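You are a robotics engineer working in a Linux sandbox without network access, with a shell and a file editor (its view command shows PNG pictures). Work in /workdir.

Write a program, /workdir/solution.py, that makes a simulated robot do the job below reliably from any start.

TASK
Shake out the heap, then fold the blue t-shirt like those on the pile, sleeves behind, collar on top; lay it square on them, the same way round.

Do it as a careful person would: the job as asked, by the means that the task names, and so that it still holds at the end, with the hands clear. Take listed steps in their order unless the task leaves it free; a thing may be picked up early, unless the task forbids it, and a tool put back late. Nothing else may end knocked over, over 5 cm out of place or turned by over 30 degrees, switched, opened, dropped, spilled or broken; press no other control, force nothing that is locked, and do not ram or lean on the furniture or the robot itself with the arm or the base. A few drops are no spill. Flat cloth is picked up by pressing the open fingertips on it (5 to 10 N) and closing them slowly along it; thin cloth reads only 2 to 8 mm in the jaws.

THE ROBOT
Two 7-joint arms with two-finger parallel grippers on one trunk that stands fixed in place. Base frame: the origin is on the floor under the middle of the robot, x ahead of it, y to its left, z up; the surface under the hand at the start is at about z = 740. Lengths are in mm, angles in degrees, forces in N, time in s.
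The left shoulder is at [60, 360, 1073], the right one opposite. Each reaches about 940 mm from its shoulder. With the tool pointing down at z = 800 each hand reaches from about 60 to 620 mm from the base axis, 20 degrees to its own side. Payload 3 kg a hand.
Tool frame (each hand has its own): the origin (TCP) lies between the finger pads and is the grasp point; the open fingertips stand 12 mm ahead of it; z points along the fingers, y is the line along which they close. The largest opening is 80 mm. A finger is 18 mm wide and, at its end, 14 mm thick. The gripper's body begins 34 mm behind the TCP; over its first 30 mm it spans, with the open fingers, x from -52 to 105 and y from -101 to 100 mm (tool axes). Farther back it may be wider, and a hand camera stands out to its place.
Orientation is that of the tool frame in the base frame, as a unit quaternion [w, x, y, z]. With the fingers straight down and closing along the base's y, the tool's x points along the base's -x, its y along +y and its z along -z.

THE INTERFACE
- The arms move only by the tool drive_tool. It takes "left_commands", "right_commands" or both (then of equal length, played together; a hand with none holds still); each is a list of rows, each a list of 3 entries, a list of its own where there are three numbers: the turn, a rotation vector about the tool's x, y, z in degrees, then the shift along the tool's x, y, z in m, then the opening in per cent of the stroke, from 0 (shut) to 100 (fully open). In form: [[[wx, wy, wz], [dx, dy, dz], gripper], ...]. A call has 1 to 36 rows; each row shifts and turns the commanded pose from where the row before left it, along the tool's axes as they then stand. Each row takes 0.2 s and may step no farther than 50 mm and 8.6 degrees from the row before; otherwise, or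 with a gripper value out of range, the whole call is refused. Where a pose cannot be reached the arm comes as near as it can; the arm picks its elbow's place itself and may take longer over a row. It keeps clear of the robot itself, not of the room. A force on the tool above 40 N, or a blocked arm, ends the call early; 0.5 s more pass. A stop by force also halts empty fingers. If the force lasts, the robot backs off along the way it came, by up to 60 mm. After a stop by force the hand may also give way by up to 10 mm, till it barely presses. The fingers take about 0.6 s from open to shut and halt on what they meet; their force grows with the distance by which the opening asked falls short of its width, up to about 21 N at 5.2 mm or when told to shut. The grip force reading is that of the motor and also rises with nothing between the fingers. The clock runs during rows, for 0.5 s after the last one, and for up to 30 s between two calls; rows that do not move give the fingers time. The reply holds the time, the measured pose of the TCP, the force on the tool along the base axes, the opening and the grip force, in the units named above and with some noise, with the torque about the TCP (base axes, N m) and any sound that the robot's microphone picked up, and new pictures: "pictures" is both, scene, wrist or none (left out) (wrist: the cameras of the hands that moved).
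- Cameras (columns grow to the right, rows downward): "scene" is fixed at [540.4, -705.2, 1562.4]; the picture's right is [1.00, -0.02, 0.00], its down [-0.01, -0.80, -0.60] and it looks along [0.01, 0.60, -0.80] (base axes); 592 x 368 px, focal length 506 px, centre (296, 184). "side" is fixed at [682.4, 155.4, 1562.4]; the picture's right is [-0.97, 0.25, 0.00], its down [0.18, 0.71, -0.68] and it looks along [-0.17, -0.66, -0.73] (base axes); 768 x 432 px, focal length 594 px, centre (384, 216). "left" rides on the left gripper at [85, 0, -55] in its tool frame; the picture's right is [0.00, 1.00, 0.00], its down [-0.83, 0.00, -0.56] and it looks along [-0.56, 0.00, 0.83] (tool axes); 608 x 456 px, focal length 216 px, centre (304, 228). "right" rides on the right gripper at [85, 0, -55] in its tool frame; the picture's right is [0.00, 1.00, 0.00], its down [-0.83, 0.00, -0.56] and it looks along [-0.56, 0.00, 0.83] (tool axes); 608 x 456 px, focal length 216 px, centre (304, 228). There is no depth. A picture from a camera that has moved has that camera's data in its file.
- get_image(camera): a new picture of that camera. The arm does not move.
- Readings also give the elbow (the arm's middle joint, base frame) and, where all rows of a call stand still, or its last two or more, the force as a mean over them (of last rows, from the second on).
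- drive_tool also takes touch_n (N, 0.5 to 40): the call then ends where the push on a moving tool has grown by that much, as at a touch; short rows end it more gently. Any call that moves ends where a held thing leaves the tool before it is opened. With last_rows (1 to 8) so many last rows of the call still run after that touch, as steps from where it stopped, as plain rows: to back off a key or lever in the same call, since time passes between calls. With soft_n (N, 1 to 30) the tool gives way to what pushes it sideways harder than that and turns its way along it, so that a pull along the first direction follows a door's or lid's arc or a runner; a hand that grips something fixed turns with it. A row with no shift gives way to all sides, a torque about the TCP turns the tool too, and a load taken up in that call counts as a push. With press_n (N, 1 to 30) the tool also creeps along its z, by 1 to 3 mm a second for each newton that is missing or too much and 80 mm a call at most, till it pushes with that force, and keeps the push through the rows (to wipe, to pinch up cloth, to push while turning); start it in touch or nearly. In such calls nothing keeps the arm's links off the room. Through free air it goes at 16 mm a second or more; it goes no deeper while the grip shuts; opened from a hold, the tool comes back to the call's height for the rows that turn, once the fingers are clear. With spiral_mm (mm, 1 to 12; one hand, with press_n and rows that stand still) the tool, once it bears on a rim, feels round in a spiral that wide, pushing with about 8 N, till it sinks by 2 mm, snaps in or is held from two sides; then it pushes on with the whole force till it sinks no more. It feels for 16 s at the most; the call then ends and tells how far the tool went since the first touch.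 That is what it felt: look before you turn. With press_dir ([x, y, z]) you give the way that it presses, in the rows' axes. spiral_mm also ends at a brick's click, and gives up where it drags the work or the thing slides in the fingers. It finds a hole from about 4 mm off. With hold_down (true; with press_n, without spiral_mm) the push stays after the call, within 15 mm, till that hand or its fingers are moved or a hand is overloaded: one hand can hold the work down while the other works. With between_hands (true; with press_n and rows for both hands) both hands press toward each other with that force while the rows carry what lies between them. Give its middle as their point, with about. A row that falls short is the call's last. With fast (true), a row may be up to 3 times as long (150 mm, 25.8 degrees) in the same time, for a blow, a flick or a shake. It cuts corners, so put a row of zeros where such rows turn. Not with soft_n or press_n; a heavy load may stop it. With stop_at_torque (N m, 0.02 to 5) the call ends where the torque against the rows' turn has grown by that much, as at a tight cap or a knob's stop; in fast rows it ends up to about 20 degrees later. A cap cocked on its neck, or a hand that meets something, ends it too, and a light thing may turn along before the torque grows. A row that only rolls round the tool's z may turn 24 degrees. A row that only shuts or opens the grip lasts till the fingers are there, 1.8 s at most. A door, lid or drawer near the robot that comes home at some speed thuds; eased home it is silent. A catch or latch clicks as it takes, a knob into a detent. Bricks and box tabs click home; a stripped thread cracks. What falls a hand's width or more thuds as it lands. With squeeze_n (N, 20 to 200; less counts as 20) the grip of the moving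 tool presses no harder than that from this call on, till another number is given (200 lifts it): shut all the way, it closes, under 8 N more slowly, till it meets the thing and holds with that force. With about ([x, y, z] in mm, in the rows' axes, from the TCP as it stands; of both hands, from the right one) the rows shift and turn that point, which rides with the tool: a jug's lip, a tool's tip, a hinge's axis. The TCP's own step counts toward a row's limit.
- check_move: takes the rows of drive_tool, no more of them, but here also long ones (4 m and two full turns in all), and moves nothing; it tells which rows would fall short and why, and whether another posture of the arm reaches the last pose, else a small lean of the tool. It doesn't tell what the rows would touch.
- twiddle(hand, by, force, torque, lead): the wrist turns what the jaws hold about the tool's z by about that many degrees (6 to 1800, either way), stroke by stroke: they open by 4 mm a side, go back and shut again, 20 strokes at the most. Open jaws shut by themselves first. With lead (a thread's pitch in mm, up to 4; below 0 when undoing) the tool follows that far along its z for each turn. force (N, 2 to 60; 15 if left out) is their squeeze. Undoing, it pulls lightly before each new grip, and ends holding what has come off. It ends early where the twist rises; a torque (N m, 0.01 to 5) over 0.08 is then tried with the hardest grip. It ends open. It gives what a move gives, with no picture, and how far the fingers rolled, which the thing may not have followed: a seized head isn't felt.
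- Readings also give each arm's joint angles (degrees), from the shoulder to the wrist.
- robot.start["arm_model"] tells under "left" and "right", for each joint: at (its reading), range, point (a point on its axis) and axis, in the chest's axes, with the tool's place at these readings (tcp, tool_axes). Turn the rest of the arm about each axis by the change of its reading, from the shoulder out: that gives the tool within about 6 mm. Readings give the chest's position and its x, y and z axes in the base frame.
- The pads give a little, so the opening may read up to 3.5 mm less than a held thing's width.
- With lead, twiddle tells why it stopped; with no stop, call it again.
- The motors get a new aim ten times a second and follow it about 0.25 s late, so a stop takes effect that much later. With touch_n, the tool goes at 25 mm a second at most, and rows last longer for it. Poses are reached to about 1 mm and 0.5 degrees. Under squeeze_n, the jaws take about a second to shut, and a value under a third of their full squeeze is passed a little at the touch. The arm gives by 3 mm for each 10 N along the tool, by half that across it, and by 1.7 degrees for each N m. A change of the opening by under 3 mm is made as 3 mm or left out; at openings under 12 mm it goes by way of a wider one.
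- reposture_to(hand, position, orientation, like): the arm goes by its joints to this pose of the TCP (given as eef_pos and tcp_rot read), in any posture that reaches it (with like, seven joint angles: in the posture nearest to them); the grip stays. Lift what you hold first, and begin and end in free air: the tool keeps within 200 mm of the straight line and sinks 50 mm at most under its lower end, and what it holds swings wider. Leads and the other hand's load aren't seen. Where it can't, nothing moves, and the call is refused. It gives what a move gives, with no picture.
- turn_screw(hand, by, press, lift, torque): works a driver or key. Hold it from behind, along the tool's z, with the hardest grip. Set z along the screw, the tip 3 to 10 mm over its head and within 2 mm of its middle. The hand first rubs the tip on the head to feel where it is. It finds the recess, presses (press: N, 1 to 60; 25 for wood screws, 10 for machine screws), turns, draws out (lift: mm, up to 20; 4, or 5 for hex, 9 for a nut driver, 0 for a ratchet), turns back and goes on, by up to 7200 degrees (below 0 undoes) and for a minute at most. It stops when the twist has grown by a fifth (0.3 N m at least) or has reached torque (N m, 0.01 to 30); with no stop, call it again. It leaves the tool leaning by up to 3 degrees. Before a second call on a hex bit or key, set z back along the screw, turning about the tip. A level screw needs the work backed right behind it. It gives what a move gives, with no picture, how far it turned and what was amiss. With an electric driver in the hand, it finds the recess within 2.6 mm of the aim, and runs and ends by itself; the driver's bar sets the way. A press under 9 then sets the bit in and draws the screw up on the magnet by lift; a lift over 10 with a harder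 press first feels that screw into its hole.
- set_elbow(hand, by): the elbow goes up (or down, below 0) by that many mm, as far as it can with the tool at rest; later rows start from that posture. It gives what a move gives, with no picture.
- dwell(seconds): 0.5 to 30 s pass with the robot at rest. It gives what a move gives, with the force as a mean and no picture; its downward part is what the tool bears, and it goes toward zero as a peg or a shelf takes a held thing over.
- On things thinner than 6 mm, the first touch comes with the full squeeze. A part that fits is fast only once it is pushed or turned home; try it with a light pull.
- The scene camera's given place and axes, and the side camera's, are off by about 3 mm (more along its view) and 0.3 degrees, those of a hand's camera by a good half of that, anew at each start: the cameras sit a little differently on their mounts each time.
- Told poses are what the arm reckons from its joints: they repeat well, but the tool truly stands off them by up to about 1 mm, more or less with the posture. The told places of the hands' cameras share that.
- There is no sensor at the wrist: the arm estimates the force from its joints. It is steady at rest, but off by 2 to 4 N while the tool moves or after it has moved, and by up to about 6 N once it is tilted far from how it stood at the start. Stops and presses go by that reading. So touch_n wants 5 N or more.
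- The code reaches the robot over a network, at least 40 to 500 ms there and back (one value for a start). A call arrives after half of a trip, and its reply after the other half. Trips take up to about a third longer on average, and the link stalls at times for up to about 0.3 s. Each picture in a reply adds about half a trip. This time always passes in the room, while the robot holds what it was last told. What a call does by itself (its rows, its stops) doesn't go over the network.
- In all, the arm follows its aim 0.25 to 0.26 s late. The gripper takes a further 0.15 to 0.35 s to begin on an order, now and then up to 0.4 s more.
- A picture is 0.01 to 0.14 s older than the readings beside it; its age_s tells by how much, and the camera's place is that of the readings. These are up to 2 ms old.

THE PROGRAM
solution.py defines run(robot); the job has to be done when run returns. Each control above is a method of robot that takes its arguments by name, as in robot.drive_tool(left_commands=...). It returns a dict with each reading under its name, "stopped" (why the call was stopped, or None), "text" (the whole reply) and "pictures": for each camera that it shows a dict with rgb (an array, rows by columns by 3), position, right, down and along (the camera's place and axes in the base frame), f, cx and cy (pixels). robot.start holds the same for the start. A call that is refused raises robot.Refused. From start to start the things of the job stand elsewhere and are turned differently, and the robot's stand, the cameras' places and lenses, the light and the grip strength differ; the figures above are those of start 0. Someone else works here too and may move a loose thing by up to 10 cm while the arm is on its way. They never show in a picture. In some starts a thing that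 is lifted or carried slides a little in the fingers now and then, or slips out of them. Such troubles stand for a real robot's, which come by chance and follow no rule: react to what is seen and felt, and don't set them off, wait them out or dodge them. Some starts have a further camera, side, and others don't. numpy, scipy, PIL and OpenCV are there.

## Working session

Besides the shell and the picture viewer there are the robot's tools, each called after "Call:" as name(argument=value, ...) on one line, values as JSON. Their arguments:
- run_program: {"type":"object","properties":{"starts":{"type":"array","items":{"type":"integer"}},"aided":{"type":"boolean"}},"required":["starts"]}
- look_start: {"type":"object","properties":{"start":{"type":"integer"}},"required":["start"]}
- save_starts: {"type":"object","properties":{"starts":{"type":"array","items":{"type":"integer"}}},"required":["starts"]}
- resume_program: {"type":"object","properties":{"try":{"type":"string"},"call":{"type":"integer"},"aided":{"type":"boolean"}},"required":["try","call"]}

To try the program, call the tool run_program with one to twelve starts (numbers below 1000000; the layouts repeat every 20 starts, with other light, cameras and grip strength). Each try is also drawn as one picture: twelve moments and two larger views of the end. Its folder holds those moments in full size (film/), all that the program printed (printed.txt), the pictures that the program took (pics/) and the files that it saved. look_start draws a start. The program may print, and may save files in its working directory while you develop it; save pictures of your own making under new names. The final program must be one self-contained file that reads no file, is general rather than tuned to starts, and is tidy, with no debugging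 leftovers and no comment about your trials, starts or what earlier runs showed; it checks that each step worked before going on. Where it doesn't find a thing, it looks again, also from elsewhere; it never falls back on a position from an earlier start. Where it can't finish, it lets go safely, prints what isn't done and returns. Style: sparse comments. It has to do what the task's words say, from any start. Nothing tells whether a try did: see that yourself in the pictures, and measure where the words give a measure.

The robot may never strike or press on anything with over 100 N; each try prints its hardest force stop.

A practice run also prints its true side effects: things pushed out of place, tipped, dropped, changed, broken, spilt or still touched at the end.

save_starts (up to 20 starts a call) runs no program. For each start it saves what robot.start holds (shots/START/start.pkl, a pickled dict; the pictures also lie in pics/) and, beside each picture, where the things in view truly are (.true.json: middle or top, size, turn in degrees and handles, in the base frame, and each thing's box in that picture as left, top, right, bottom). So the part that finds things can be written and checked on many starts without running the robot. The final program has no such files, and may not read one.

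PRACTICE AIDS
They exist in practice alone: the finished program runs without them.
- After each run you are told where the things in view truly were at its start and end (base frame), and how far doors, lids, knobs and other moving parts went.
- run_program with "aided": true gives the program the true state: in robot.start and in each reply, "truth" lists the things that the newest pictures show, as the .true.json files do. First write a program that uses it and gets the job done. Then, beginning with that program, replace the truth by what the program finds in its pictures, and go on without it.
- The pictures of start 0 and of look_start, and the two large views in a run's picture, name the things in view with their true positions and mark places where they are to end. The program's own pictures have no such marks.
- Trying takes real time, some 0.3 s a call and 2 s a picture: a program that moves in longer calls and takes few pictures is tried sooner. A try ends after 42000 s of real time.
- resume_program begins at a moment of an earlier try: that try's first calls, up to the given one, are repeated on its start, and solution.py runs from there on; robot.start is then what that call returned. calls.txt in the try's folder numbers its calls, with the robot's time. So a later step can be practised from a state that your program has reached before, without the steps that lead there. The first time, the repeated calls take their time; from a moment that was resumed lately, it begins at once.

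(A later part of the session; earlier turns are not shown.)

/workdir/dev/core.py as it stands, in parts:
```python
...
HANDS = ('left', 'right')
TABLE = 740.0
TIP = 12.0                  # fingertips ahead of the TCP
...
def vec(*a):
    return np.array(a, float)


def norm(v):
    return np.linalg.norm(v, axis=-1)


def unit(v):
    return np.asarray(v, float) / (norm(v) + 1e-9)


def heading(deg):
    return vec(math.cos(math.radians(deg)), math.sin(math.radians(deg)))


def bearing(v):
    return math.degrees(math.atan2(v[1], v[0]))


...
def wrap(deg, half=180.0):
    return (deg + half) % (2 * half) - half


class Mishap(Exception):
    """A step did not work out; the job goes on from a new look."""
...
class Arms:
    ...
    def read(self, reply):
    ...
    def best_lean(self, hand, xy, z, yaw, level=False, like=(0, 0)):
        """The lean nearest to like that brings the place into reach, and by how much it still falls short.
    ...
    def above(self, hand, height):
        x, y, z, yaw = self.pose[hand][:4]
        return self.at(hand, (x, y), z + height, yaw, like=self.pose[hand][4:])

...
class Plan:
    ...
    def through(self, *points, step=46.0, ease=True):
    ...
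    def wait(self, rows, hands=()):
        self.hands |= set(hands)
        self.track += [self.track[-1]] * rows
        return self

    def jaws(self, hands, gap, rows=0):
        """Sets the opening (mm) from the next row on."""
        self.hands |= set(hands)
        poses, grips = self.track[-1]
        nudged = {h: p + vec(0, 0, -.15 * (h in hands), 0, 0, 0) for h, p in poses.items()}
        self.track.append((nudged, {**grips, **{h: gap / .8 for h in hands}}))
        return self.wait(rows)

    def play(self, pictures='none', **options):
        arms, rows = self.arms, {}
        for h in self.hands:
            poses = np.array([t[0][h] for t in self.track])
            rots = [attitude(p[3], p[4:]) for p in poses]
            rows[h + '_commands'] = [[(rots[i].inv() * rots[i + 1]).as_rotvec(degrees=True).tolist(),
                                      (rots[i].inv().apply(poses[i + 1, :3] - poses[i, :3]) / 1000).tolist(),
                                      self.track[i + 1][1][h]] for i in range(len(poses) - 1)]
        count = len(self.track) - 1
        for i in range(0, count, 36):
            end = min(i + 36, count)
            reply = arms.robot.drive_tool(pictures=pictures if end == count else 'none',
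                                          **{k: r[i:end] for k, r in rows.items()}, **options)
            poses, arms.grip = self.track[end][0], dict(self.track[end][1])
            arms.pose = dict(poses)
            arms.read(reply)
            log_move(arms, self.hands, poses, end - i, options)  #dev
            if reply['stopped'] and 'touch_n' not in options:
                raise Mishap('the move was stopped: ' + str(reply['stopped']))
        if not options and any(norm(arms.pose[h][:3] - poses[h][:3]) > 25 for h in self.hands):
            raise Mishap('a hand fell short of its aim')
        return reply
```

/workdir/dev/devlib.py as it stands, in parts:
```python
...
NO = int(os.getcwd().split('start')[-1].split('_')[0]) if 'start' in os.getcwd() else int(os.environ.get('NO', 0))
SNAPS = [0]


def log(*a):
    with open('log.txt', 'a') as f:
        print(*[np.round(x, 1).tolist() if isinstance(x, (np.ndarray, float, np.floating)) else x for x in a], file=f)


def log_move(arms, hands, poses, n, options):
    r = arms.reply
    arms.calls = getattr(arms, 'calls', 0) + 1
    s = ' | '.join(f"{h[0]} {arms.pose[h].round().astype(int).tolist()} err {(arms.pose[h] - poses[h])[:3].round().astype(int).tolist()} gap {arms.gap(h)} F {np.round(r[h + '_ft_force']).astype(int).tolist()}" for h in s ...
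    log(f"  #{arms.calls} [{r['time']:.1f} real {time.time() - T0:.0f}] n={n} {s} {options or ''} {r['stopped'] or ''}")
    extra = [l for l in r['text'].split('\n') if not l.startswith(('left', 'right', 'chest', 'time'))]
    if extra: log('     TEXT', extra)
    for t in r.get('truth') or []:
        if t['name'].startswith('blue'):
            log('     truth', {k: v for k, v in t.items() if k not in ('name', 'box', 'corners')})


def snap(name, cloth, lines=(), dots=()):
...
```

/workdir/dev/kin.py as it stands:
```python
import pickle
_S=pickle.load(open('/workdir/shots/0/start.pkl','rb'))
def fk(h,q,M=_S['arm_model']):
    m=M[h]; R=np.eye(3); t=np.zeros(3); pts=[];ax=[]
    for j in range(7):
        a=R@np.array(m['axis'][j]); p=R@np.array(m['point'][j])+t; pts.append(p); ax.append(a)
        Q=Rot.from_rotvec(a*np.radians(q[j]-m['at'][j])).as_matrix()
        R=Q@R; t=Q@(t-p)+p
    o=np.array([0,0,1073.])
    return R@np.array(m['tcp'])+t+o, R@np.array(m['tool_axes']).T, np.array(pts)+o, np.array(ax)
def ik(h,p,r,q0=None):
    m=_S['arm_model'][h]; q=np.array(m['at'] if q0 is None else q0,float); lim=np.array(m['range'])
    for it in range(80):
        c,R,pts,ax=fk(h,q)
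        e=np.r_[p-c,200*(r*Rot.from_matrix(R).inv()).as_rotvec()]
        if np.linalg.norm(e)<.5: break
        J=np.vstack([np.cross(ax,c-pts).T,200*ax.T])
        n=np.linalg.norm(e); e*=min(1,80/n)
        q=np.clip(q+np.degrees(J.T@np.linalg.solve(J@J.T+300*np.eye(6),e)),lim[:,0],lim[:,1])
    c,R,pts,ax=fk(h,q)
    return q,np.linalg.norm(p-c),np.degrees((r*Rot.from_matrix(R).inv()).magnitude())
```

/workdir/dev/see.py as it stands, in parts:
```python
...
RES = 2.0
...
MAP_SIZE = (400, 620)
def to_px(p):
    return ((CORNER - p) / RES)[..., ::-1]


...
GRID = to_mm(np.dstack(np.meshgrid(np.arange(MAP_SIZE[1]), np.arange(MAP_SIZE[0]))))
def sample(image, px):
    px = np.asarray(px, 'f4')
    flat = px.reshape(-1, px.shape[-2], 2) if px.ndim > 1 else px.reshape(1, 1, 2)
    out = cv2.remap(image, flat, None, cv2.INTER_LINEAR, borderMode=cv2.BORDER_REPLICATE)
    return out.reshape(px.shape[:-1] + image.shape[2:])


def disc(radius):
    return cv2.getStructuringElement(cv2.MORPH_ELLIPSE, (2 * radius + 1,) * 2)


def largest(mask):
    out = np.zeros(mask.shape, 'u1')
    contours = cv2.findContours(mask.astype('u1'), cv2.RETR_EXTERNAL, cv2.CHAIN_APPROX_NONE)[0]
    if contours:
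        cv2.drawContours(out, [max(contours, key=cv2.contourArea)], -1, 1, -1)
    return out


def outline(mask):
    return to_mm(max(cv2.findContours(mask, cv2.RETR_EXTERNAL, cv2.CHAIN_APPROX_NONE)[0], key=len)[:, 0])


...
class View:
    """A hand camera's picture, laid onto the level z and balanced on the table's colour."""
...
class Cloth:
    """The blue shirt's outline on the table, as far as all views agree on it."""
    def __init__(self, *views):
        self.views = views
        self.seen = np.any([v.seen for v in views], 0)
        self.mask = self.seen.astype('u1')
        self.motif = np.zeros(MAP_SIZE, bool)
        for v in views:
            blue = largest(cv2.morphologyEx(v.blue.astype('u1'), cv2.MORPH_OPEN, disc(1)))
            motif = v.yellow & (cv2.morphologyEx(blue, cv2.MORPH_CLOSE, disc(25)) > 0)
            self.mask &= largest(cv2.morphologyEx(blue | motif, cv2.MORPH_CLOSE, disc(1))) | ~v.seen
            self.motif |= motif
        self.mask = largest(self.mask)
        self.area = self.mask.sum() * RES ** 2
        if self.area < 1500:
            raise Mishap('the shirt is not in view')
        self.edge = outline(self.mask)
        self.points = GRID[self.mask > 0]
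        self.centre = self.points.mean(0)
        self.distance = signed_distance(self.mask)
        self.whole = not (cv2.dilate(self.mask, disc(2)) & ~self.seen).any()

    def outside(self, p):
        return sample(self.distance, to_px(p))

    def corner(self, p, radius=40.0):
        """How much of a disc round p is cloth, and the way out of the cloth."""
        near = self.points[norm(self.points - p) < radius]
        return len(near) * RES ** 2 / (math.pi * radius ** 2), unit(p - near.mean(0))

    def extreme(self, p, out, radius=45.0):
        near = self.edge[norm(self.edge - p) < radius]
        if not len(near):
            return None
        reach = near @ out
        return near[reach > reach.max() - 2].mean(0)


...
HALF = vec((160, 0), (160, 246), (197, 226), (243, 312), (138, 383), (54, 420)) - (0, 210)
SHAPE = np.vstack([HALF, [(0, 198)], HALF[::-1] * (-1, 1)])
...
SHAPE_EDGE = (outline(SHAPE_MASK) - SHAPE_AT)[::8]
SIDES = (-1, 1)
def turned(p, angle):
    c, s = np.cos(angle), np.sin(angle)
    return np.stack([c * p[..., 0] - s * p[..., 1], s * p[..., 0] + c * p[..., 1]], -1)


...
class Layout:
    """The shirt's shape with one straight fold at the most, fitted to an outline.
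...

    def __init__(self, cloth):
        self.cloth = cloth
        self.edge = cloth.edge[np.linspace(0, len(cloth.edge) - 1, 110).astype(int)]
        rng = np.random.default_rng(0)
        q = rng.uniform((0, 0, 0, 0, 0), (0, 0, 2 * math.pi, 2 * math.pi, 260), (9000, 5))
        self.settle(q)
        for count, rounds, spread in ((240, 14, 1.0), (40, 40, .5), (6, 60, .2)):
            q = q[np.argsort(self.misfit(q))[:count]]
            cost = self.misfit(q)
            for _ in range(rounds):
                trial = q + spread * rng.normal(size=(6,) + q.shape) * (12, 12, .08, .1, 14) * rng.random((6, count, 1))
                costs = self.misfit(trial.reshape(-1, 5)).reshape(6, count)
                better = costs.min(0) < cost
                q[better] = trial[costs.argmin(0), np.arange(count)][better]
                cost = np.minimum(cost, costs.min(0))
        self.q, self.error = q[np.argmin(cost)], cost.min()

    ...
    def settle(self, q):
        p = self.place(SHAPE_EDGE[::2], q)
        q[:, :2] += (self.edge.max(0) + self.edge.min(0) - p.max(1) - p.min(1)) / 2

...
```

View /workdir/view/a.png

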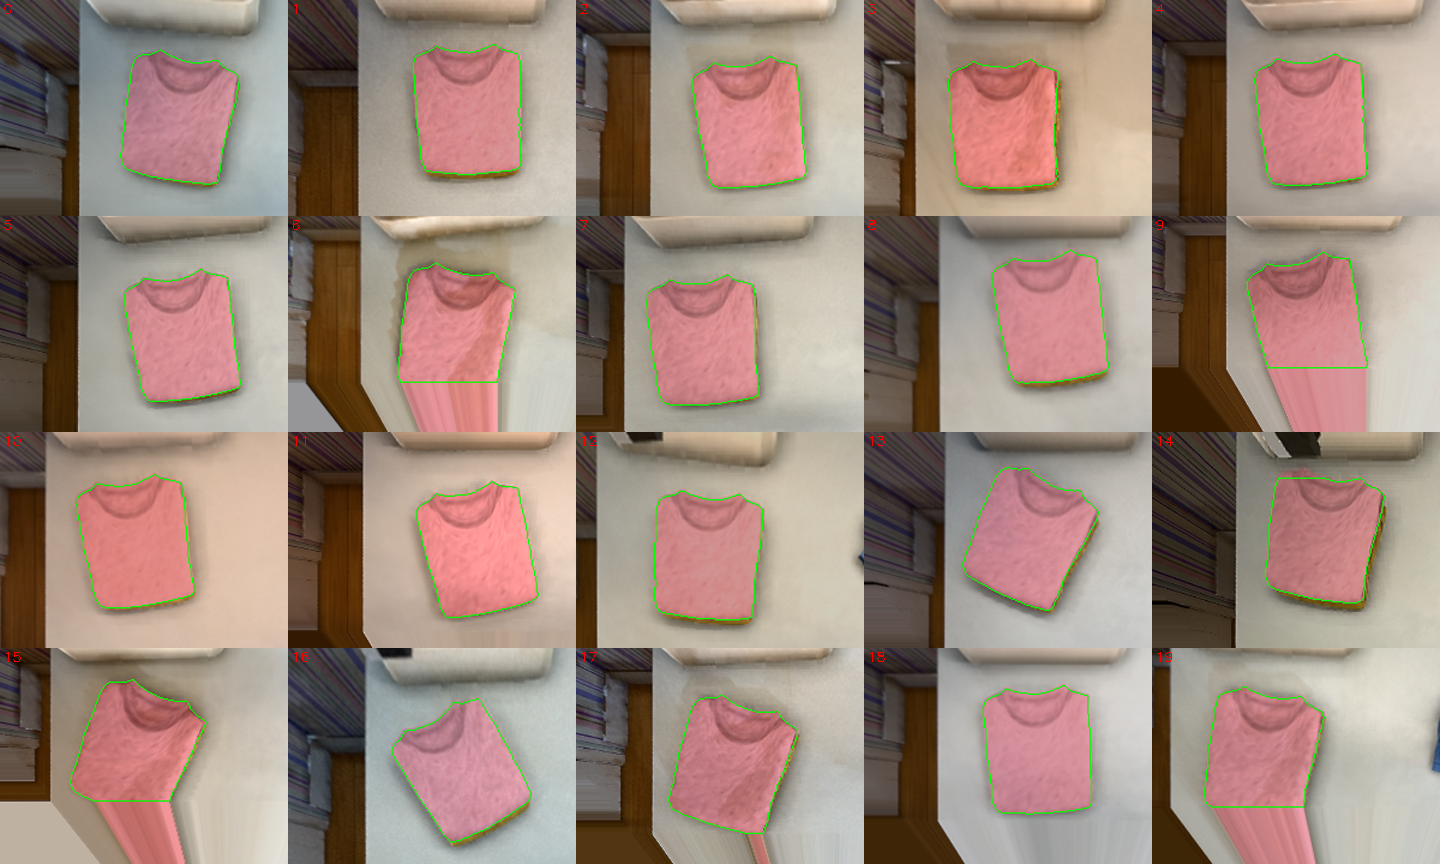

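```bash
cd /workdir; python3 - <<'E'
import re
s=open('dev/see.py').read()
s=s.replace('''    def __init__(self, cloth):
        self.cloth = cloth
        self.edge = cloth.edge[np.linspace(0, len(cloth.edge) - 1, 110).astype(int)]
        rng = np.random.default_rng(0)
        q = rng.uniform((0, 0, 0, 0, 0), (0, 0, 2 * math.pi, 2 * math.pi, 260), (9000, 5))
        self.settle(q)
        for count, rounds, spread in ((240, 14, 1.0), (40, 40, .5), (6, 60, .2)):
''','''    def __init__(self, cloth, flat=False):
        self.cloth = cloth
        self.edge = cloth.edge[np.linspace(0, len(cloth.edge) - 1, 110).astype(int)]
        rng = np.random.default_rng(0)
        q = rng.uniform(0, (0, 0, 2 * math.pi, 2 * math.pi, 260), (200 if flat else 9000, 5))
        q[:, 4] += 2000 * flat
        self.settle(q)
        for count, rounds, spread in ((240, 14, 1.0), (40, 40, .5), (6, 60, .2))[flat:]:
''')
s=s.rstrip('\n')+'''


class Frame:
    """Coordinates along an axis on the table and to its left."""

    def __init__(self, origin, angle):
        self.origin, self.angle = origin, angle
        self.axes = np.stack([heading(angle), heading(angle + 90)])

    def local(self, p):
        return (p - self.origin) @ self.axes.T

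    def at(self, along, left):
        return self.origin + vec(along, left) @ self.axes


class Box(Frame):
    """The rectangle round an outline, about its middle, with its axis within 45 degrees of like."""

    def __init__(self, edge, like):
        angle = min(like + np.arange(-45, 45), key=lambda a: np.ptp(Frame(edge[0], a).local(edge), axis=0).prod())
        u, sides = self.sides(Frame(edge[0], angle).local(edge))
        super().__init__(edge[0], angle + math.degrees(np.polyfit(u, sides.mean(1), 1)[0]))
        p = self.local(edge)
        right, left = np.median(self.sides(p)[1], axis=0)
        self.origin = self.at((p[:, 0].min() + p[:, 0].max()) / 2, (left + right) / 2)
        self.length, self.width = np.ptp(p[:, 0]), left - right
        self.bulge = max(p[:, 1].max() - left, right - p[:, 1].min())

    @staticmethod
    def sides(p):
        u = p[:, 0].min() + np.ptp(p[:, 0]) * np.linspace(.15, .8, 14)
        slices = [p[abs(p[:, 0] - x) < 4, 1] for x in u]
        return u, np.array([(s.min(), s.max()) for s in slices])


PILE_TOP = TABLE + 42


def find_pile(picture):
    """The top shirt of the pile, with the axis toward its collar; None unless all of it is in view."""
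    view = View(picture, PILE_TOP - 4)
    mask = largest(cv2.morphologyEx((view.red & (view.light > -1)).astype('u1'), cv2.MORPH_OPEN, disc(3)))
    if not 25e3 < mask.sum() * RES ** 2 < 60e3 or (cv2.dilate(mask, disc(2)) & ~view.seen).any():
        return None
    inner = cv2.erode(mask, disc(5)) > 0
    seams = cv2.morphologyEx(cv2.GaussianBlur(view.light, (0, 0), 1.2), cv2.MORPH_BLACKHAT, disc(9))[inner]
    collar = GRID[inner][seams > np.percentile(seams, 92)].mean(0)
    return Box(outline(mask), bearing(collar - GRID[inner].mean(0)))
'''
open('dev/see.py','w').write(s)
E
cat > dev/job.py <<'E'


# ---------------------------------------------------------------- the job

HOME = {'left': vec(430, 280, 1120, -50, 8, -10), 'right': vec(400, -300, 1180, 0, 0, 0)}
LOOKOUTS = ((400, -300), (540, -300), (400, -560), (420, -60))
LOW = TABLE + TIP + 12      # the TCP's height where a corner is let go
INSET = 14.0
HEM_SPAN = 2 * (HALF[0, 0] - INSET)


def up(pose, height):
    return pose + vec(0, 0, height, 0, 0, 0)


class Job:
    def __init__(self, robot):
        self.arms = Arms(robot)
        self.cloth = self.pile = self.pictures = None
        self.lane = -230.0

    # ------------------------------------------------------------ looking

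    def go_look(self, poses):
        arms = self.arms
        low = {h: arms.above(h, 80) for h in HANDS if arms.pose[h][2] < TABLE + 130}
        plan = arms.plan().through(*([low] if low else []), poses).wait(1)
        return plan.play('wrist')['pictures']

    def survey(self, height=4.0):
        for xy in LOOKOUTS:
            self.pictures = self.go_look({**HOME, 'right': vec(*xy, *HOME['right'][2:])})
            try:
                self.cloth = Cloth(View(self.pictures['right'], TABLE + height))
            except Mishap:
                continue
            if self.cloth.whole:
                return self.cloth
        raise Mishap('the shirt is not in view')

    def measure_pile(self):
        places = [(520, 140), (440, 40), (440, 260), (620, 140)]
        if self.pile:
            places.insert(0, self.pile.origin - (20, 0))
        for xy in places:
            poses = {**HOME, 'left': self.arms.at('left', xy, 1080, 0) * (1, 1, 1, 1, 0, 0)}
            pile = find_pile(self.go_look(poses)['left'])
            if pile:
                break
        else:
            raise Mishap('the pile is not in view')
        log('pile', pile.origin, pile.angle, pile.length, pile.width, pile.bulge)  #dev
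        self.pile = pile
        half = vec(pile.length, pile.width) / 2
        self.arms.raised = lambda xy: np.where((abs(pile.local(xy)) < half + 15).all(-1), PILE_TOP, TABLE)
        self.lane = min(-190.0, min(pile.at(s * half[0], -half[1])[1] for s in SIDES) - 205)

    # ------------------------------------------------------------ handling

    def reaches(self, grips):
        return all(self.arms.best_lean(h, xy, LOW - 8, yaw, level=True)[1] == 0 for h, (xy, yaw) in grips.items())

    def pinch(self, grips, opening, thickness=0.0, leeway=10.0):
        """Pinches the cloth at {hand: (place, yaw)}, after a last look that it still lies there."""
        arms = self.arms
        low = {h: arms.at(h, xy, TABLE + TIP + 8 + thickness, yaw, level=True) for h, (xy, yaw) in grips.items()}
        pictures = arms.plan().jaws(grips, opening).through({h: up(p, 90) for h, p in low.items()}).play('wrist')['pictures']
        for h, (xy, _) in grips.items():
            if self.cloth.shift(View(pictures[h], TABLE + 4 + thickness / 2), xy) > leeway:
                raise Mishap('the shirt has moved')
        arms.plan().through(low).play()
        arms.plan().wait(3, grips).play(press_n=7)
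        arms.plan().jaws(grips, 0, rows=4).play()
        self.check_hold(grips)

    def check_hold(self, hands):
        if any(self.arms.gap(h) < 1.2 for h in hands):
            raise Mishap('the cloth is not in the jaws')

    def let_go(self, hands, opening=36.0):
        arms = self.arms
        arms.plan().jaws(hands, opening, rows=4).through({h: arms.above(h, 110) for h in hands}).play()

    def shake(self, hands):
        rest = {h: self.arms.pose[h] for h in hands}
        plan = self.arms.plan()
        for poses in ({h: up(p, 70) for h, p in rest.items()}, rest) * 2:
            plan.through(poses, step=140, ease=False).wait(1)
        plan.play(fast=True)
        self.check_hold(hands)

    def line(self):
        """The middle between the hands, their distance, and the direction from the right to the left one."""
        left, right = (self.arms.pose[h][:2] for h in HANDS)
        return (left + right) / 2, norm(left - right), 90 + wrap(bearing(left - right) - 90)

    def pair(self, centre, z, span, azimuth=90.0, like=(0, 0)):
        """Poses of both hands, turned along with the line between them."""
        turn = azimuth - self.line()[2]
        return {h: self.arms.at(h, centre + s * span / 2 * heading(azimuth), z, self.arms.pose[h][3] + turn, like=like)
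                for h, s in zip(HANDS, (1, -1))}

    def hoist(self, centre, z, span, azimuth=90.0):
        """The way up from where the hands are, turning as they rise."""
        start, gap, angle = self.line()
        z0 = self.arms.pose['right'][2]
        return [self.pair(start + (centre - start) * k ** 2, z0 + (z - z0) * k, gap + (span - gap) * k,
                          angle + (azimuth - angle) * k) for k in (.25, .5, .75, 1)]

    @staticmethod
    def two_grips(left, right):
        azimuth = 90 + wrap(bearing(left - right) - 90)
        return {'left': (left, azimuth - 180), 'right': (right, azimuth)}

    def corner_grips(self, corners, inset):
        left, right = sorted(corners, key=lambda p: -p[1])
        return self.two_grips(*(p - inset * self.cloth.corner(p)[1] for p in (left, right)))

    # ------------------------------------------------------------ shaking out

    def open_heap(self):
        """Shakes the shirt out by a corner, drags it out long and takes its far end with the other hand."""
        arms = self.arms
        self.cloth = cloth = Cloth(*self.cloth.views, View(self.pictures['left']))

        def grip(p):
            out = cloth.corner(p)[1]
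            return p - 18 * out, wrap(bearing(out), 90)

        tips = sorted(cloth.edge[::3], key=lambda p: cloth.corner(p)[0] - norm(p - cloth.centre) / 1000
                      + (p[0] > 700) + .3 * any(norm(p - q) < 60 for q in self.tried))
        tip = next((p for p in tips if self.reaches({'right': grip(p)})), None)
        if tip is None:
            raise Mishap('the shirt is out of reach')
        snap('heap', cloth, dots=[tip])  #dev
        place, yaw = grip(tip)
        self.tried = [tip]
        self.pinch({'right': (place, yaw)}, 40, leeway=25)
        yaw = -90 if heading(yaw) @ (tip - place) > 0 else 90
        arms.plan().through({'right': arms.above('right', 120)}, {'right': vec(410, -70, 1270, yaw, 0, 0)}).play()
        self.shake(['right'])
        arms.plan().wait(2).through({'right': vec(450, -690, LOW + 10, yaw, 0, 0)}).play()
        self.check_hold(['right'])

        picture = arms.plan().through({'left': vec(420, -120, 1020, -70, 0, 0)}).wait(1).play('wrist')['pictures']['left']
        self.cloth = cloth = Cloth(View(picture, TABLE + 8))
        held = arms.pose['right'][:2]
        tip = cloth.edge[np.argmax(norm(cloth.edge - held))]
        snap('dragged', cloth, dots=[tip])  #dev
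        out = cloth.corner(tip, 50)[1]
        grips = {'left': (tip - 14 * out, np.clip(bearing(out), 45, 135) - 180)}
        if not self.reaches(grips):
            shift = vec(0, -200 - tip[1], 0, 0, 0, 0)
            arms.plan().through({'right': up(arms.pose['right'], 30) + shift}).play()
            raise Mishap('the shirt did not fall open')
        self.pinch(grips, 35, leeway=20)
        self.lay_wide(self.line()[1] + 10)

    def lay_wide(self, span):
        """Shakes what both hands hold by its far ends and lays it down, away from the robot."""
        y = self.lane + 150 - span / 2
        self.arms.plan().through(*self.hoist(vec(300, y), 1130, span)).play()
        self.shake(HANDS)
        self.arms.plan().wait(2).through(*(self.pair(vec(x, y), z, span)
                                           for x, z in ((330, 1060), (610, 790), (670, LOW)))).play()
        self.let_go(HANDS)
        self.tried = [self.arms.pose[h][:2] for h in HANDS]

    def lay_by_hem(self, grips):
        """Lays the shirt on its front, the collar toward the robot."""
        arms = self.arms
        self.pinch(grips, 34)
        for _ in range(2):
            arms.plan().through(*self.hoist(vec(240, self.lane), 1210, HEM_SPAN)).play()
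            self.shake(HANDS)
            pictures = arms.plan().wait(3).through(self.pair(vec(560, self.lane), 890, HEM_SPAN)).play('wrist')['pictures']
            motif = [Cloth(View(pictures[h])).motif.sum() * RES ** 2 for h in HANDS]
            log('motif', motif)  #dev
            if max(motif) < 300:
                break
            self.change_hands()
        else:
            raise Mishap('the shirt would not turn over')
        arms.plan().through(*(self.pair(vec(x, self.lane), z, HEM_SPAN) for x, z in ((665, 785), (700, LOW)))).play()
        self.let_go(HANDS)

    def change_hands(self):
        """Puts the hem down crosswise and takes each corner with the other hand."""
        arms, azimuth = self.arms, -10.0
        end = vec(440, self.lane + 120)
        start = end - 130 * heading(azimuth + 90)
        arms.plan().through(*self.hoist(start, 1180, HEM_SPAN, azimuth)).play()
        arms.plan().through(self.pair(start, 880, HEM_SPAN, azimuth), self.pair(end, LOW, HEM_SPAN, azimuth)).play()
        places = [arms.pose[h][:2] for h in HANDS]
        self.let_go(HANDS)
        cloth = self.survey()
        frame = Frame(end, azimuth)
        far, near = (cloth.extreme(p, unit(vec(s, 1) @ frame.axes), 60) for p, s in zip(places, (1, -1)))
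        snap('crosswise', cloth, dots=[far, near])  #dev
        if far is None or near is None:
            raise Mishap('the hem is not where it was laid')
        self.pinch(self.two_grips(*(p - INSET * vec(s, 1) @ frame.axes for p, s in ((near, -1), (far, 1)))), 34)

    def spread(self):
        """Works on the shirt till it lies flat on its front; gives its frame, with the axis toward the hem."""
        self.tried = []
        for turn in range(9):
            cloth = self.survey()
            flat = Layout(cloth, flat=True)
            frame = Frame(flat.q[:2], wrap(math.degrees(flat.q[2]) - 90))
            log('flat', flat.error, frame.origin, frame.angle, cloth.motif.sum() * 4, cloth.area)  #dev
            if flat.error < 12 and not cloth.motif.sum() * RES ** 2 > 300 and abs(frame.angle) < 20:
                snap('flat', cloth, [flat.place(SHAPE_EDGE)])  #dev
                return frame
            layout = Layout(cloth)
            known = turn > 0 and layout.error < 14
            hem, cuffs = (layout.hem(), layout.cuffs()) if known else (None, None)
            log('layout', layout.error, layout.q, hem is not None, cuffs is not None)  #dev
            snap('layout', cloth, [layout.place(SHAPE_EDGE)], hem or cuffs or [])  #dev
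            if hem and self.reaches(grips := self.corner_grips(hem, INSET * 1.4)):
                self.lay_by_hem(grips)
            elif cuffs and self.reaches(grips := self.corner_grips(cuffs, 18)):
                self.pinch(grips, 40)
                self.lay_wide(430)
            else:
                self.open_heap()
        raise Mishap('the shirt would not lie flat')

    # ------------------------------------------------------------ folding

    def turn_over(self, place, to, yaw):
        arms = self.arms
        self.pinch({'right': (place, yaw)}, 28)
        lean = unit(place - to) * (15 if NO % 2 else 0)
        rise = .4 * norm(to - place)
        way = [vec(*(place + (to - place) * (1 - math.cos(a)) / 2), LOW + 4 + rise * math.sin(a), yaw, *(lean * a / math.pi))
               for a in np.linspace(0, math.pi, 9)[1:]]
        arms.plan().through(*({'right': p} for p in way), step=32).play()
        self.check_hold(['right'])
        self.let_go(['right'], 28)

    def fold_sides(self, frame):
        half = self.pile.width / 2
        for side in (1, -1):
            corners = [((210 - 312, 243), (0, 1), (0, 16)), ((210, 160), (1, 1), (INSET, INSET))]
            for (u, v), out, inset in corners[::-1 if NO % 4 > 1 else 1]:
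                tip = self.cloth.extreme(frame.at(u, side * v), unit(vec(out[0], side * out[1]) @ frame.axes), 70)
                if tip is None:
                    continue
                u, v = frame.local(tip) - (inset[0], side * inset[1])
                log('fold', side, u, v)  #dev
                if side * v > half:
                    self.turn_over(frame.at(u, v), frame.at(u, 2 * side * half - v), frame.angle)
                    self.survey()
                    snap('side', self.cloth, [[frame.at(a * 210, b * half) for a, b in ((1, 1), (1, -1), (-1, -1), (-1, 1))]])  #dev
        strip = Box(self.cloth.edge, frame.angle)
        log('strip', strip.origin, strip.angle, strip.length, strip.width, strip.bulge)  #dev
        return strip

    def end_grips(self, box, along):
        v = max(box.width / 2 - 16, 78)
        return self.two_grips(box.at(along, v), box.at(along, -v))

    def fold_half(self, strip):
        """Lays the hem on the shoulders."""
        arms = self.arms
        end = strip.length / 2 - INSET
        self.pinch(self.end_grips(strip, end), 32, thickness=5)
        span, azimuth = self.line()[1], strip.angle + 90
        way = [self.pair(strip.at(end - back, 0), LOW + z, span, azimuth) for back, z in ((15, 70), (60, 150), (125, 200))]
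        pictures = arms.plan().through(*way, step=32).wait(1).play('wrist')['pictures']
        self.check_hold(HANDS)
        cloth = Cloth(*(View(pictures[h]) for h in HANDS))
        snap('mid', cloth)  #dev
        p = strip.local(cloth.edge)
        neck = p[:, 0].min()
        sides = p[abs(p[:, 0] - neck - 60) < 10, 1]
        middle = (sides.min() + sides.max()) / 2
        log('neck', neck, middle, -strip.length / 2)  #dev
        goal = neck + 22 + INSET
        way = [self.pair(strip.at(goal + before, middle), LOW + z, span, azimuth) for before, z in ((130, 160), (45, 85), (0, 14))]
        arms.plan().through(*way, step=32).play()
        self.check_hold(HANDS)
        self.let_go(HANDS, 32)
        pack = Box(self.survey(12).edge, strip.angle)
        snap('half', self.cloth)  #dev
        log('pack', pack.origin, pack.angle, pack.length, pack.width, pack.bulge)  #dev
        return pack

    def stack(self, pack):
        """Takes the folded shirt by its open end and lays it on the pile, which turns its front up."""
        arms, pile = self.arms, self.pile
        grip = 22 + INSET
        self.pinch(self.end_grips(pack, grip - pack.length / 2), 44, thickness=12)
        centre, span, azimuth = self.line()
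        hang = pack.length - grip
        goal = pack.length / 2 - grip
        way = [self.pair(centre + ahead * pack.axes[0], LOW + z, span, azimuth) for ahead, z in ((15, 70), (70, 160), (110, hang + 70))]
        way.append(self.pair(pile.at(goal - hang - 60, 0), PILE_TOP + TIP + hang + 30, span, pile.angle + 90))
        arms.plan().through(*way, step=32).wait(2).play('both')
        self.check_hold(HANDS)
        way = [self.pair(pile.at(goal - before, 0), PILE_TOP + TIP + z, span, pile.angle + 90) for before, z in ((40, 45), (0, 20))]
        arms.plan().through(*way, step=25).play('both')
        self.check_hold(HANDS)
        self.let_go(HANDS, 44)
        picture = self.go_look({**HOME, 'left': vec(*(pile.origin - (20, 0)), 1080, 0, 0, 0)})['left']
        self.cloth = Cloth(View(picture, PILE_TOP + 10))
        top = Box(self.cloth.edge, pile.angle)
        snap('end', self.cloth, [[pile.at(a * pile.length / 2, b * pile.width / 2) for a, b in ((1, 1), (1, -1), (-1, -1), (-1, 1))]])  #dev
        log('top', pile.local(top.origin), top.angle - pile.angle, top.length, top.width, top.bulge)  #dev

    def put_down(self):
        """After a mishap: lowers whatever is still held and opens the jaws."""
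        arms = self.arms
        holding = [h for h in HANDS if arms.grip[h] == 0]
        if holding:
            drop = min(arms.pose[h][2] for h in holding) - LOW - 70
            if drop > 0:
                arms.plan().through({h: arms.at(h, np.clip(arms.pose[h][:2], (380, -650), (650, 300)), arms.pose[h][2] - drop, arms.pose[h][3])
                                     for h in holding}).play()
            self.let_go(holding)


def run(robot):
    job = Job(robot)
    for _ in range(4):
        try:
            job.put_down()
            job.measure_pile()
            strip = job.fold_sides(job.spread())
            job.stack(job.fold_half(strip))
            return
        except Mishap as mishap:
            log('MISHAP', mishap)  #dev
            if job.arms.reply['time'] > 130: return  #dev
E
python3 - <<'E'
s=open('/workdir/dev/see.py').read()
s=s.replace('''    def corner(self, p, radius=40.0):''','''    def shift(self, view, p):
        """How far the outline near p lies from this one in a newer view."""
        if not view.blue.any():
            return math.inf
        edge = outline(largest(view.blue | view.yellow & (self.mask > 0)))
        edge = edge[(norm(edge - p) < 60) & (sample(cv2.erode(view.seen.astype('u1'), disc(2)), to_px(edge)) > 0)]
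        shift = np.percentile(abs(self.outside(edge)), 70) if len(edge) else math.inf
        log('shift', shift)  #dev
        return shift

    def corner(self, p, radius=40.0):''')
open('/workdir/dev/see.py','w').write(s)
s=open('/workdir/dev/devlib.py').read()
s=s.replace("    extra = [l","    if r['time'] > LIMIT: raise SystemExit\n    extra = [l").replace("SNAPS = [0]","SNAPS = [0]\nLIMIT = 230")
s=s.replace("raise SystemExit","raise TimeUp").replace("def log(*a):","class TimeUp(Exception): pass\n\n\ndef log(*a):")
open('/workdir/dev/devlib.py','w').write(s)
E
cat > dev/build.py <<'E'
import sys,re
final='--final' in sys.argv
rd=lambda n:open(f'/workdir/dev/{n}.py').read()
s=rd('core')+rd('see')+('' if final else rd('devlib'))+rd('job')
if final: s=''.join(l for l in s.splitlines(True) if not l.rstrip().endswith('#dev'))
else:
    extra=[a for a in sys.argv[1:] if not a.startswith('-')]
    for e in extra: s+='\n\n'+rd(e)
    s+='''

_run = run


def run(robot):
    try:
        _run(robot)
    except TimeUp:
        log('TIME UP')
    except Exception:
        log(traceback.format_exc()); print(traceback.format_exc()[-300:])
'''
open('/workdir/solution.py','w').write(s)
E
cat > dev/fake.py <<'E'
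"""A stand-in robot with no physics: renders scripted shirt outlines; catches crashes, refused rows and poses out of reach."""
import sys,json,pickle,copy,os
exec(open('/workdir/dev/core.py').read()+open('/workdir/dev/see.py').read()+open('/workdir/dev/kin.py').read())
def rect(c,a,l,w): f=Frame(vec(*c),a); return np.array([f.at(i*l/2,j*w/2) for i,j in ((1,1),(1,-1),(-1,-1),(-1,1))])
def shirt(c,a,cut=999): p=SHAPE.copy(); p[:,1]=np.minimum(p[:,1],cut); return turned(p,np.radians(a-90))+c
class Fake:
    class Refused(Exception): pass
    def __init__(s,i):
        s.start=pickle.load(open(f'/workdir/shots/{i}/start.pkl','rb')); s.st=copy.deepcopy(s.start); s.q={h:s.start[h+'_joint angles'] for h in HANDS}
        t=[x for x in json.load(open(f'/workdir/shots/{i}/pics/000_left.true.json'))['things'] if 'pink' in x['name']][0]
        s.pile=(t['centre'][:2],t['yaw']+90); s.n=0; s.grip={h:100 for h in HANDS}; s.clock=0
    def scene(s):
        import __main__
        y=J[0].lane if J else -230
        flat=shirt((500,y),180)
        st=[(rect((650,-250),30,180,160),0),(np.array([(450,-690),(520,-400),(450,-215),(380,-400)]),0),(shirt((590,y-65),0,100),0),(flat,1),
            (rect((440,y+120-86),80,200,320),0),(flat,0),(flat,0),(flat,0),(flat,0),(rect((500,y),0,420,190),0),(rect((420,y),0,220,190),0),(rect(*s.pile,220,190),0)]
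        return st[min(s.n,len(st)-1)]
    def picture(s,h):
        p=np.array(s.st[h+'_eef_pos']); q=s.st[h+'_tcp_rot']; r=Rot.from_quat(q[1:]+q[:1])
        c=dict(position=p+r.apply([85,0,-55]),right=r.apply([0,1,0]),down=r.apply([-.829,0,-.559]),along=r.apply([-.559,0,.829]),f=216,cx=304,cy=228)
        u,v=np.meshgrid(np.arange(608)+.5,np.arange(456)+.5)
        d=c['along']+((u-304)/216)[...,None]*c['right']+((v-228)/216)[...,None]*c['down']
        im=np.full((456,608,3),190,'u1')
        def draw(poly,z,col):
            g=c['position']+d*((z-c['position'][2])/np.minimum(d[...,2],-.01))[...,None]
            m=cv2.fillPoly(np.zeros(MAP_SIZE,'u1'),[to_px(poly).round().astype('i4')],1)
            im[sample(m,np.clip(to_px(g[...,:2]),-5,2000))>0]=col
        draw(rect(*s.pile,229,189),778,(220,120,130)); draw(rect(Frame(vec(*s.pile[0]),s.pile[1]).at(70,0),s.pile[1],14,110),778,(170,90,100))
        poly,motif=s.scene(); draw(poly,744 if s.n<11 else 792,(60,90,150))
        if motif: draw(rect(poly.mean(0),0,40,40),744,(240,190,60))
        c['rgb']=im; return c
    def dwell(s,seconds): return copy.deepcopy(s.st)
    def drive_tool(s,pictures='none',fast=False,**kw):
        opened=False
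        for h in HANDS:
            rows=kw.get(h+'_commands')
            if not rows: continue
            assert len(rows)<=36; json.dumps(rows)
            p=np.array(s.st[h+'_eef_pos']); q=s.st[h+'_tcp_rot']; r=Rot.from_quat(q[1:]+q[:1]); bad=[]
            for w,d,g in rows:
                k=3 if fast else 1
                assert np.linalg.norm(d)<=.05*k and np.linalg.norm(w)<=8.6*k and 0<=g<=100,(w,d,g)
                p=p+r.apply(d)*1000; r=r*Rot.from_rotvec(w,degrees=True)
                s.q[h],e,a=ik(h,p,r,s.q[h])
                if e>3 or a>2: s.q[h],e,a=ik(h,p,r)
                if e>3 or a>2: bad.append((round(e),round(a),p.round().tolist(),s.q[h].round().tolist()))
                if g>0 and s.grip[h]==0: opened=True
                s.grip[h]=g
            if bad: print('   UNREACHED',s.n,h,len(bad),max(bad))
            x=r.as_quat().tolist(); s.st[h+'_eef_pos']=p.tolist(); s.st[h+'_tcp_rot']=x[3:]+x[:3]; s.st[h+'_finger_gap']=max(4,g*.8)
        if opened or s.n==0 and s.st['right_eef_pos'][1]<-650: s.n+=1
        s.clock+=len(rows or kw['left_commands'])*.2+.7; s.st['time']=s.clock
        s.st['pictures']={h:s.picture(h) for h in HANDS if h+'_commands' in kw} if pictures!='none' else {}
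        return copy.deepcopy(s.st)
J=[]
if __name__=='__main__':
    os.system('rm -rf /tmp/fake'); os.makedirs('/tmp/fake',exist_ok=True); os.chdir('/tmp/fake'); os.environ['NO']=sys.argv[1]
    g={}; exec(open('/workdir/solution.py').read(),g); g['LIMIT']=999
    init=g['Job'].__init__
    def wrapped(self,r): init(self,r); J.append(self)
    g['Job'].__init__=wrapped
    f=Fake(int(sys.argv[1])); g['run'](f); print('time',f.clock,'state',f.n)
E
python3 dev/build.py; python3 dev/fake.py 0; grep -v '^  #' /tmp/fake/log.txt | cut -c1-200
```

```text
time 256.5999999999999 state 11
pile [602.5, 95.0] -10.0 233.3 190.0 0.9
flat 146.8 [670.4, -289.8] 117.6 0 29056.0
layout 83.3 [576.2, -185.7, 5.7, 3.1, -0.1] False False
shift 1.0
shift 1.0
flat 44.4 [550.2, -288.1] -179.5 0 109984.0
layout 0.7 [591.0, -288.2, 4.7, 1.6, 99.0] True True
shift 1.0
shift 1.0
motif [np.float64(0.0), np.float64(0.0)]
flat 1.2 [500.9, -223.8] -0.1 1648 144800.0
layout 1.1 [500.8, -223.8, 1.6, 3.6, 237.0] True True
shift 3.0
shift 3.0
motif [np.float64(36.0), np.float64(40.0)]
flat 92.4 [447.9, -190.9] 170.8 0 64304.0
layout 30.2 [425.9, -292.6, 2.9, 1.8, 4.3] False False
shift 1.0
shift 1.0
flat 1.2 [500.9, -223.8] -0.1 0 144800.0
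fold 1 -100.1 225.0
shift 1.0
fold 1 195.5 144.5
shift 3.0
fold -1 -101.6 -223.8
shift 1.0
fold -1 195.8 -144.5
shift 3.0
strip [501.0, -223.0] -0.0 422.1 190.0 1.9
shift 3.0
shift 3.0
neck -211.1 -0.1 -211.1
pack [418.0, -224.0] 0.1 216.3 188.0 0.2
shift 3.0
shift 3.0
top [-0.4, -0.0] 0.2 221.4 192.2 0.5
```

```bash
cd /workdir; python3 - <<'E'
s=open('dev/fake.py').read()
s=s.replace("        return st[min(s.n,len(st)-1)]","""        if s.n==2 and s.grip['left']==0: s.n=3
        if s.n==4 and s.grip['left']==0: return st[5]
        return st[min(s.n,len(st)-1)]""")
open('dev/fake.py','w').write(s)
E
python3 - <<'E'
import json
for i in range(20):
    t=json.load(open(f'/workdir/shots/{i}/pics/000_left.true.json'))['things']
    print(i,[(x['name'][7:11],x['centre'][:2],x['yaw']+90) for x in t if 'pink' in x['name'] or 'bask' in x['name']])
E
for i in 0 16 7 13; do python3 dev/fake.py $i; grep -v '^  #' /tmp/fake/log.txt | grep -A12 -E 'MISHAP|Trace' | cut -c1-200; done
```

```text
0 [('pink', [602.0, 95.0], -10.0), (' bas', [883.0, 101.0], -5.0)]
1 [('pink', [616.0, 90.0], 2.0)]
2 [('pink', [588.0, 101.0], 7.0)]
3 [('pink', [589.0, 163.0], 2.0)]
4 [('pink', [597.0, 127.0], 5.0), (' bas', [879.0, 92.0], 3.0)]
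5 [('pink', [601.0, 90.0], 9.0)]
6 [('pink', [598.0, 113.0], -10.0), (' bas', [889.0, 110.0], 7.0)]
7 [('pink', [589.0, 181.0], 5.0), (' bas', [882.0, 149.0], 4.0)]
8 [('pink', [628.0, 79.0], 8.0)]
9 [('pink', [617.0, 133.0], 11.0), (' bas', [892.0, 116.0], -1.0)]
10 [('pink', [613.0, 167.0], 9.0)]
11 [('pink', [599.0, 76.0], 12.0), (' bas', [896.0, 84.0], 0.0)]
12 [('pink', [592.0, 178.0], -4.0)]
13 [('pink', [624.0, 120.0], -24.0)]
14 [('pink', [626.0, 113.0], -9.0)]
15 [('pink', [624.0, 167.0], -22.0), (' bas', [904.0, 167.0], 2.0)]
16 [('pink', [596.0, 108.0], 30.0)]
17 [('pink', [599.0, 133.0], -17.0), (' bas', [898.0, 112.0], 3.0)]
18 [('pink', [623.0, 99.0], 3.0), (' bas', [893.0, 95.0], 0.0)]
19 [('pink', [613.0, 211.0], -10.0), (' bas', [905.0, 193.0], -3.0)]
time 229.79999999999995 state 11
time 230.19999999999993 state 11
time 229.99999999999994 state 11
time 232.39999999999995 state 11
```

```bash
cd /workdir; grep -v '^  #' /tmp/fake/log.txt | cut -c1-150 | tr '\n' ';'; cat > dev/x_reach.py <<'E'
def run(robot):
    job = Job(robot); arms = job.arms
    job.measure_pile()
    def go(tag, *pts):
        log(tag)
        try: arms.plan().through(*pts).play()
        except Mishap as e: log('MISHAP', e)
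        log('   joints', arms.reply['left_joint angles'], arms.reply['right_joint angles'])
    def two(l, r, z): return {h: arms.at(h, xy, z, yaw, level=True) for h, (xy, yaw) in job.two_grips(vec(*l), vec(*r)).items()}
    y = job.lane
    go('hem', two((380, y + 80), (380, y - 210), 950))
    go('hoist', *job.hoist(vec(240, y), 1210, HEM_SPAN))
    go('mid', job.pair(vec(500, y), 1000, HEM_SPAN))
    end = vec(440, y + 120); start = end - 130 * heading(80)
    go('cross hoist', *job.hoist(start, 1180, HEM_SPAN, -10))
    go('cross low', job.pair(start, 930, HEM_SPAN, -10), job.pair(end, 880, HEM_SPAN, -10))
    go('home', HOME)
    go('swapped', two(end - 146 * heading(-10), end + 146 * heading(-10), 880))
    go('hoist', *job.hoist(vec(240, y), 1210, HEM_SPAN))
    go('home', HOME)
    go('far pair', two((700, y + 78), (700, y - 78), 950))
    go('near pair', two((350, y + 78), (350, y - 78), 880))
    p = job.pile
    go('pile', job.pair(p.at(-150, 0), 1010, 156, p.angle + 90), job.pair(p.at(75, 0), 830, 156, p.angle + 90))
    go('home', HOME)
E
python3 dev/build.py x_reach
```

```text
pile [624.2, 119.8] -23.7 233.2 190.1 0.9;flat 146.8 [670.4, -289.8] 117.6 0 29056.0;layout 83.3 [576.2, -185.7, 5.7, 3.1, -0.1] False False;shift 1.0;shift 1.0;flat 44.4 [551.1, -283.3] -179.6 0 109908.0;layout 0.8 [591.1, -284.6, 4.7, 1.6, 99.0] True True;shift 1.0;shift 1.0;motif [np.float64(48.0), np.float64(124.0)];flat 91.5 [447.3, -185.3] 171.1 0 64920.0;layout 30.0 [425.2, -286.6, 2.9, 1.8, 6.3] False False;shift 1.0;shift 1.0;flat 1.0 [500.9, -219.8] -0.1 0 144828.0;fold 1 -99.1 225.3;shift 1.0;fold 1 194.6 143.6;shift 3.0;fold -1 -102.7 -223.9;shift 1.0;fold -1 195.8 -144.5;shift 3.0;strip [501.0, -219.0] -0.1 422.2 190.1 2.0;shift 3.0;shift 3.0;neck -211.1 -0.1 -211.1;pack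 [418.0, -220.0] 0.2 216.5 188.0 0.3;shift 3.4000000953674316;shift 3.0;top [-0.3, 0.0] -0.4 223.1 192.0 0.3;
```

Call:
run_program(starts=[11,19,16])

```text
start 11: the program ran to its end; ended at 52 s after 14 calls; force stops 0; side effects: none; picture: runs/005_start11/film.png
truly, at the start (base frame, mm): blue t-shirt middle [653.0, -291.0, 772.0], its own corners (two of the hem, then the upper outer ends) [[574.0, -295.0, 741.0], [646.0, -286.0, 741.0], [702.0, -389.0, 741.0], [598.0, -214.0, 741.0]], the middle of its top edge [737.0, -313.0, 745.0], 20% lying open; folded pink t-shirt middle [599.0, 76.0, 771.0], turned -78.0 degrees; folded yellow t-shirt middle [602.0, 83.0, 750.0], turned -79.0 degrees; washing basket middle [896.0, 84.0, 770.0], turned -90.0 degrees
truly, at the end (base frame, mm): blue t-shirt middle [653.0, -291.0, 772.0], its own corners (two of the hem, then the upper outer ends) [[574.0, -295.0, 741.0], [646.0, -286.0, 741.0], [702.0, -389.0, 741.0], [598.0, -214.0, 741.0]], the middle of its top edge [737.0, -313.0, 745.0], 20% lying open; folded pink t-shirt middle [599.0, 76.0, 771.0], turned -78.0 degrees

start 19: the program ran to its end; ended at 50 s after 14 calls; force stops 0; side effects: none; picture: runs/005_start19/film.png
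truly, at the start (base frame, mm): blue t-shirt middle [653.0, -191.0, 772.0], its own corners (two of the hem, then the upper outer ends) [[574.0, -195.0, 741.0], [646.0, -186.0, 741.0], [702.0, -289.0, 741.0], [598.0, -114.0, 741.0]], the middle of its top edge [737.0, -213.0, 745.0], 20% lying open; folded pink t-shirt middle [613.0, 211.0, 771.0], turned -100.0 degrees; folded yellow t-shirt middle [614.0, 205.0, 750.0], turned -101.0 degrees; washing basket middle [905.0, 193.0, 770.0], turned -93.0 degrees
truly, at the end (base frame, mm): blue t-shirt middle [653.0, -191.0, 772.0], its own corners (two of the hem, then the upper outer ends) [[574.0, -195.0, 741.0], [646.0, -186.0, 741.0], [702.0, -289.0, 741.0], [598.0, -114.0, 741.0]], the middle of its top edge [737.0, -213.0, 745.0], 20% lying open; folded pink t-shirt middle [613.0, 211.0, 771.0], turned -100.0 degrees; folded yellow t-shirt middle [614.0, 205.0, 750.0], turned -101.0 degrees

start 16: the program ran to its end; ended at 51 s after 14 calls; force stops 0; side effects: none; picture: runs/005_start16/film.png
truly, at the start (base frame, mm): blue t-shirt middle [650.0, -313.0, 775.0], its own corners (two of the hem, then the upper outer ends) [[643.0, -357.0, 741.0], [623.0, -307.0, 742.0], [640.0, -197.0, 741.0], [708.0, -353.0, 741.0]], the middle of its top edge [651.0, -283.0, 796.0], 18% lying open; folded pink t-shirt middle [596.0, 108.0, 771.0], turned -60.0 degrees; folded yellow t-shirt middle [597.0, 106.0, 750.0], turned -61.0 degrees
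truly, at the end (base frame, mm): blue t-shirt middle [650.0, -313.0, 775.0], its own corners (two of the hem, then the upper outer ends) [[643.0, -357.0, 741.0], [623.0, -307.0, 742.0], [640.0, -197.0, 741.0], [708.0, -353.0, 741.0]], the middle of its top edge [651.0, -283.0, 796.0], 18% lying open; folded pink t-shirt middle [596.0, 108.0, 771.0], turned -60.0 degrees; folded yellow t-shirt middle [597.0, 106.0, 750.0], turned -61.0 degrees
```

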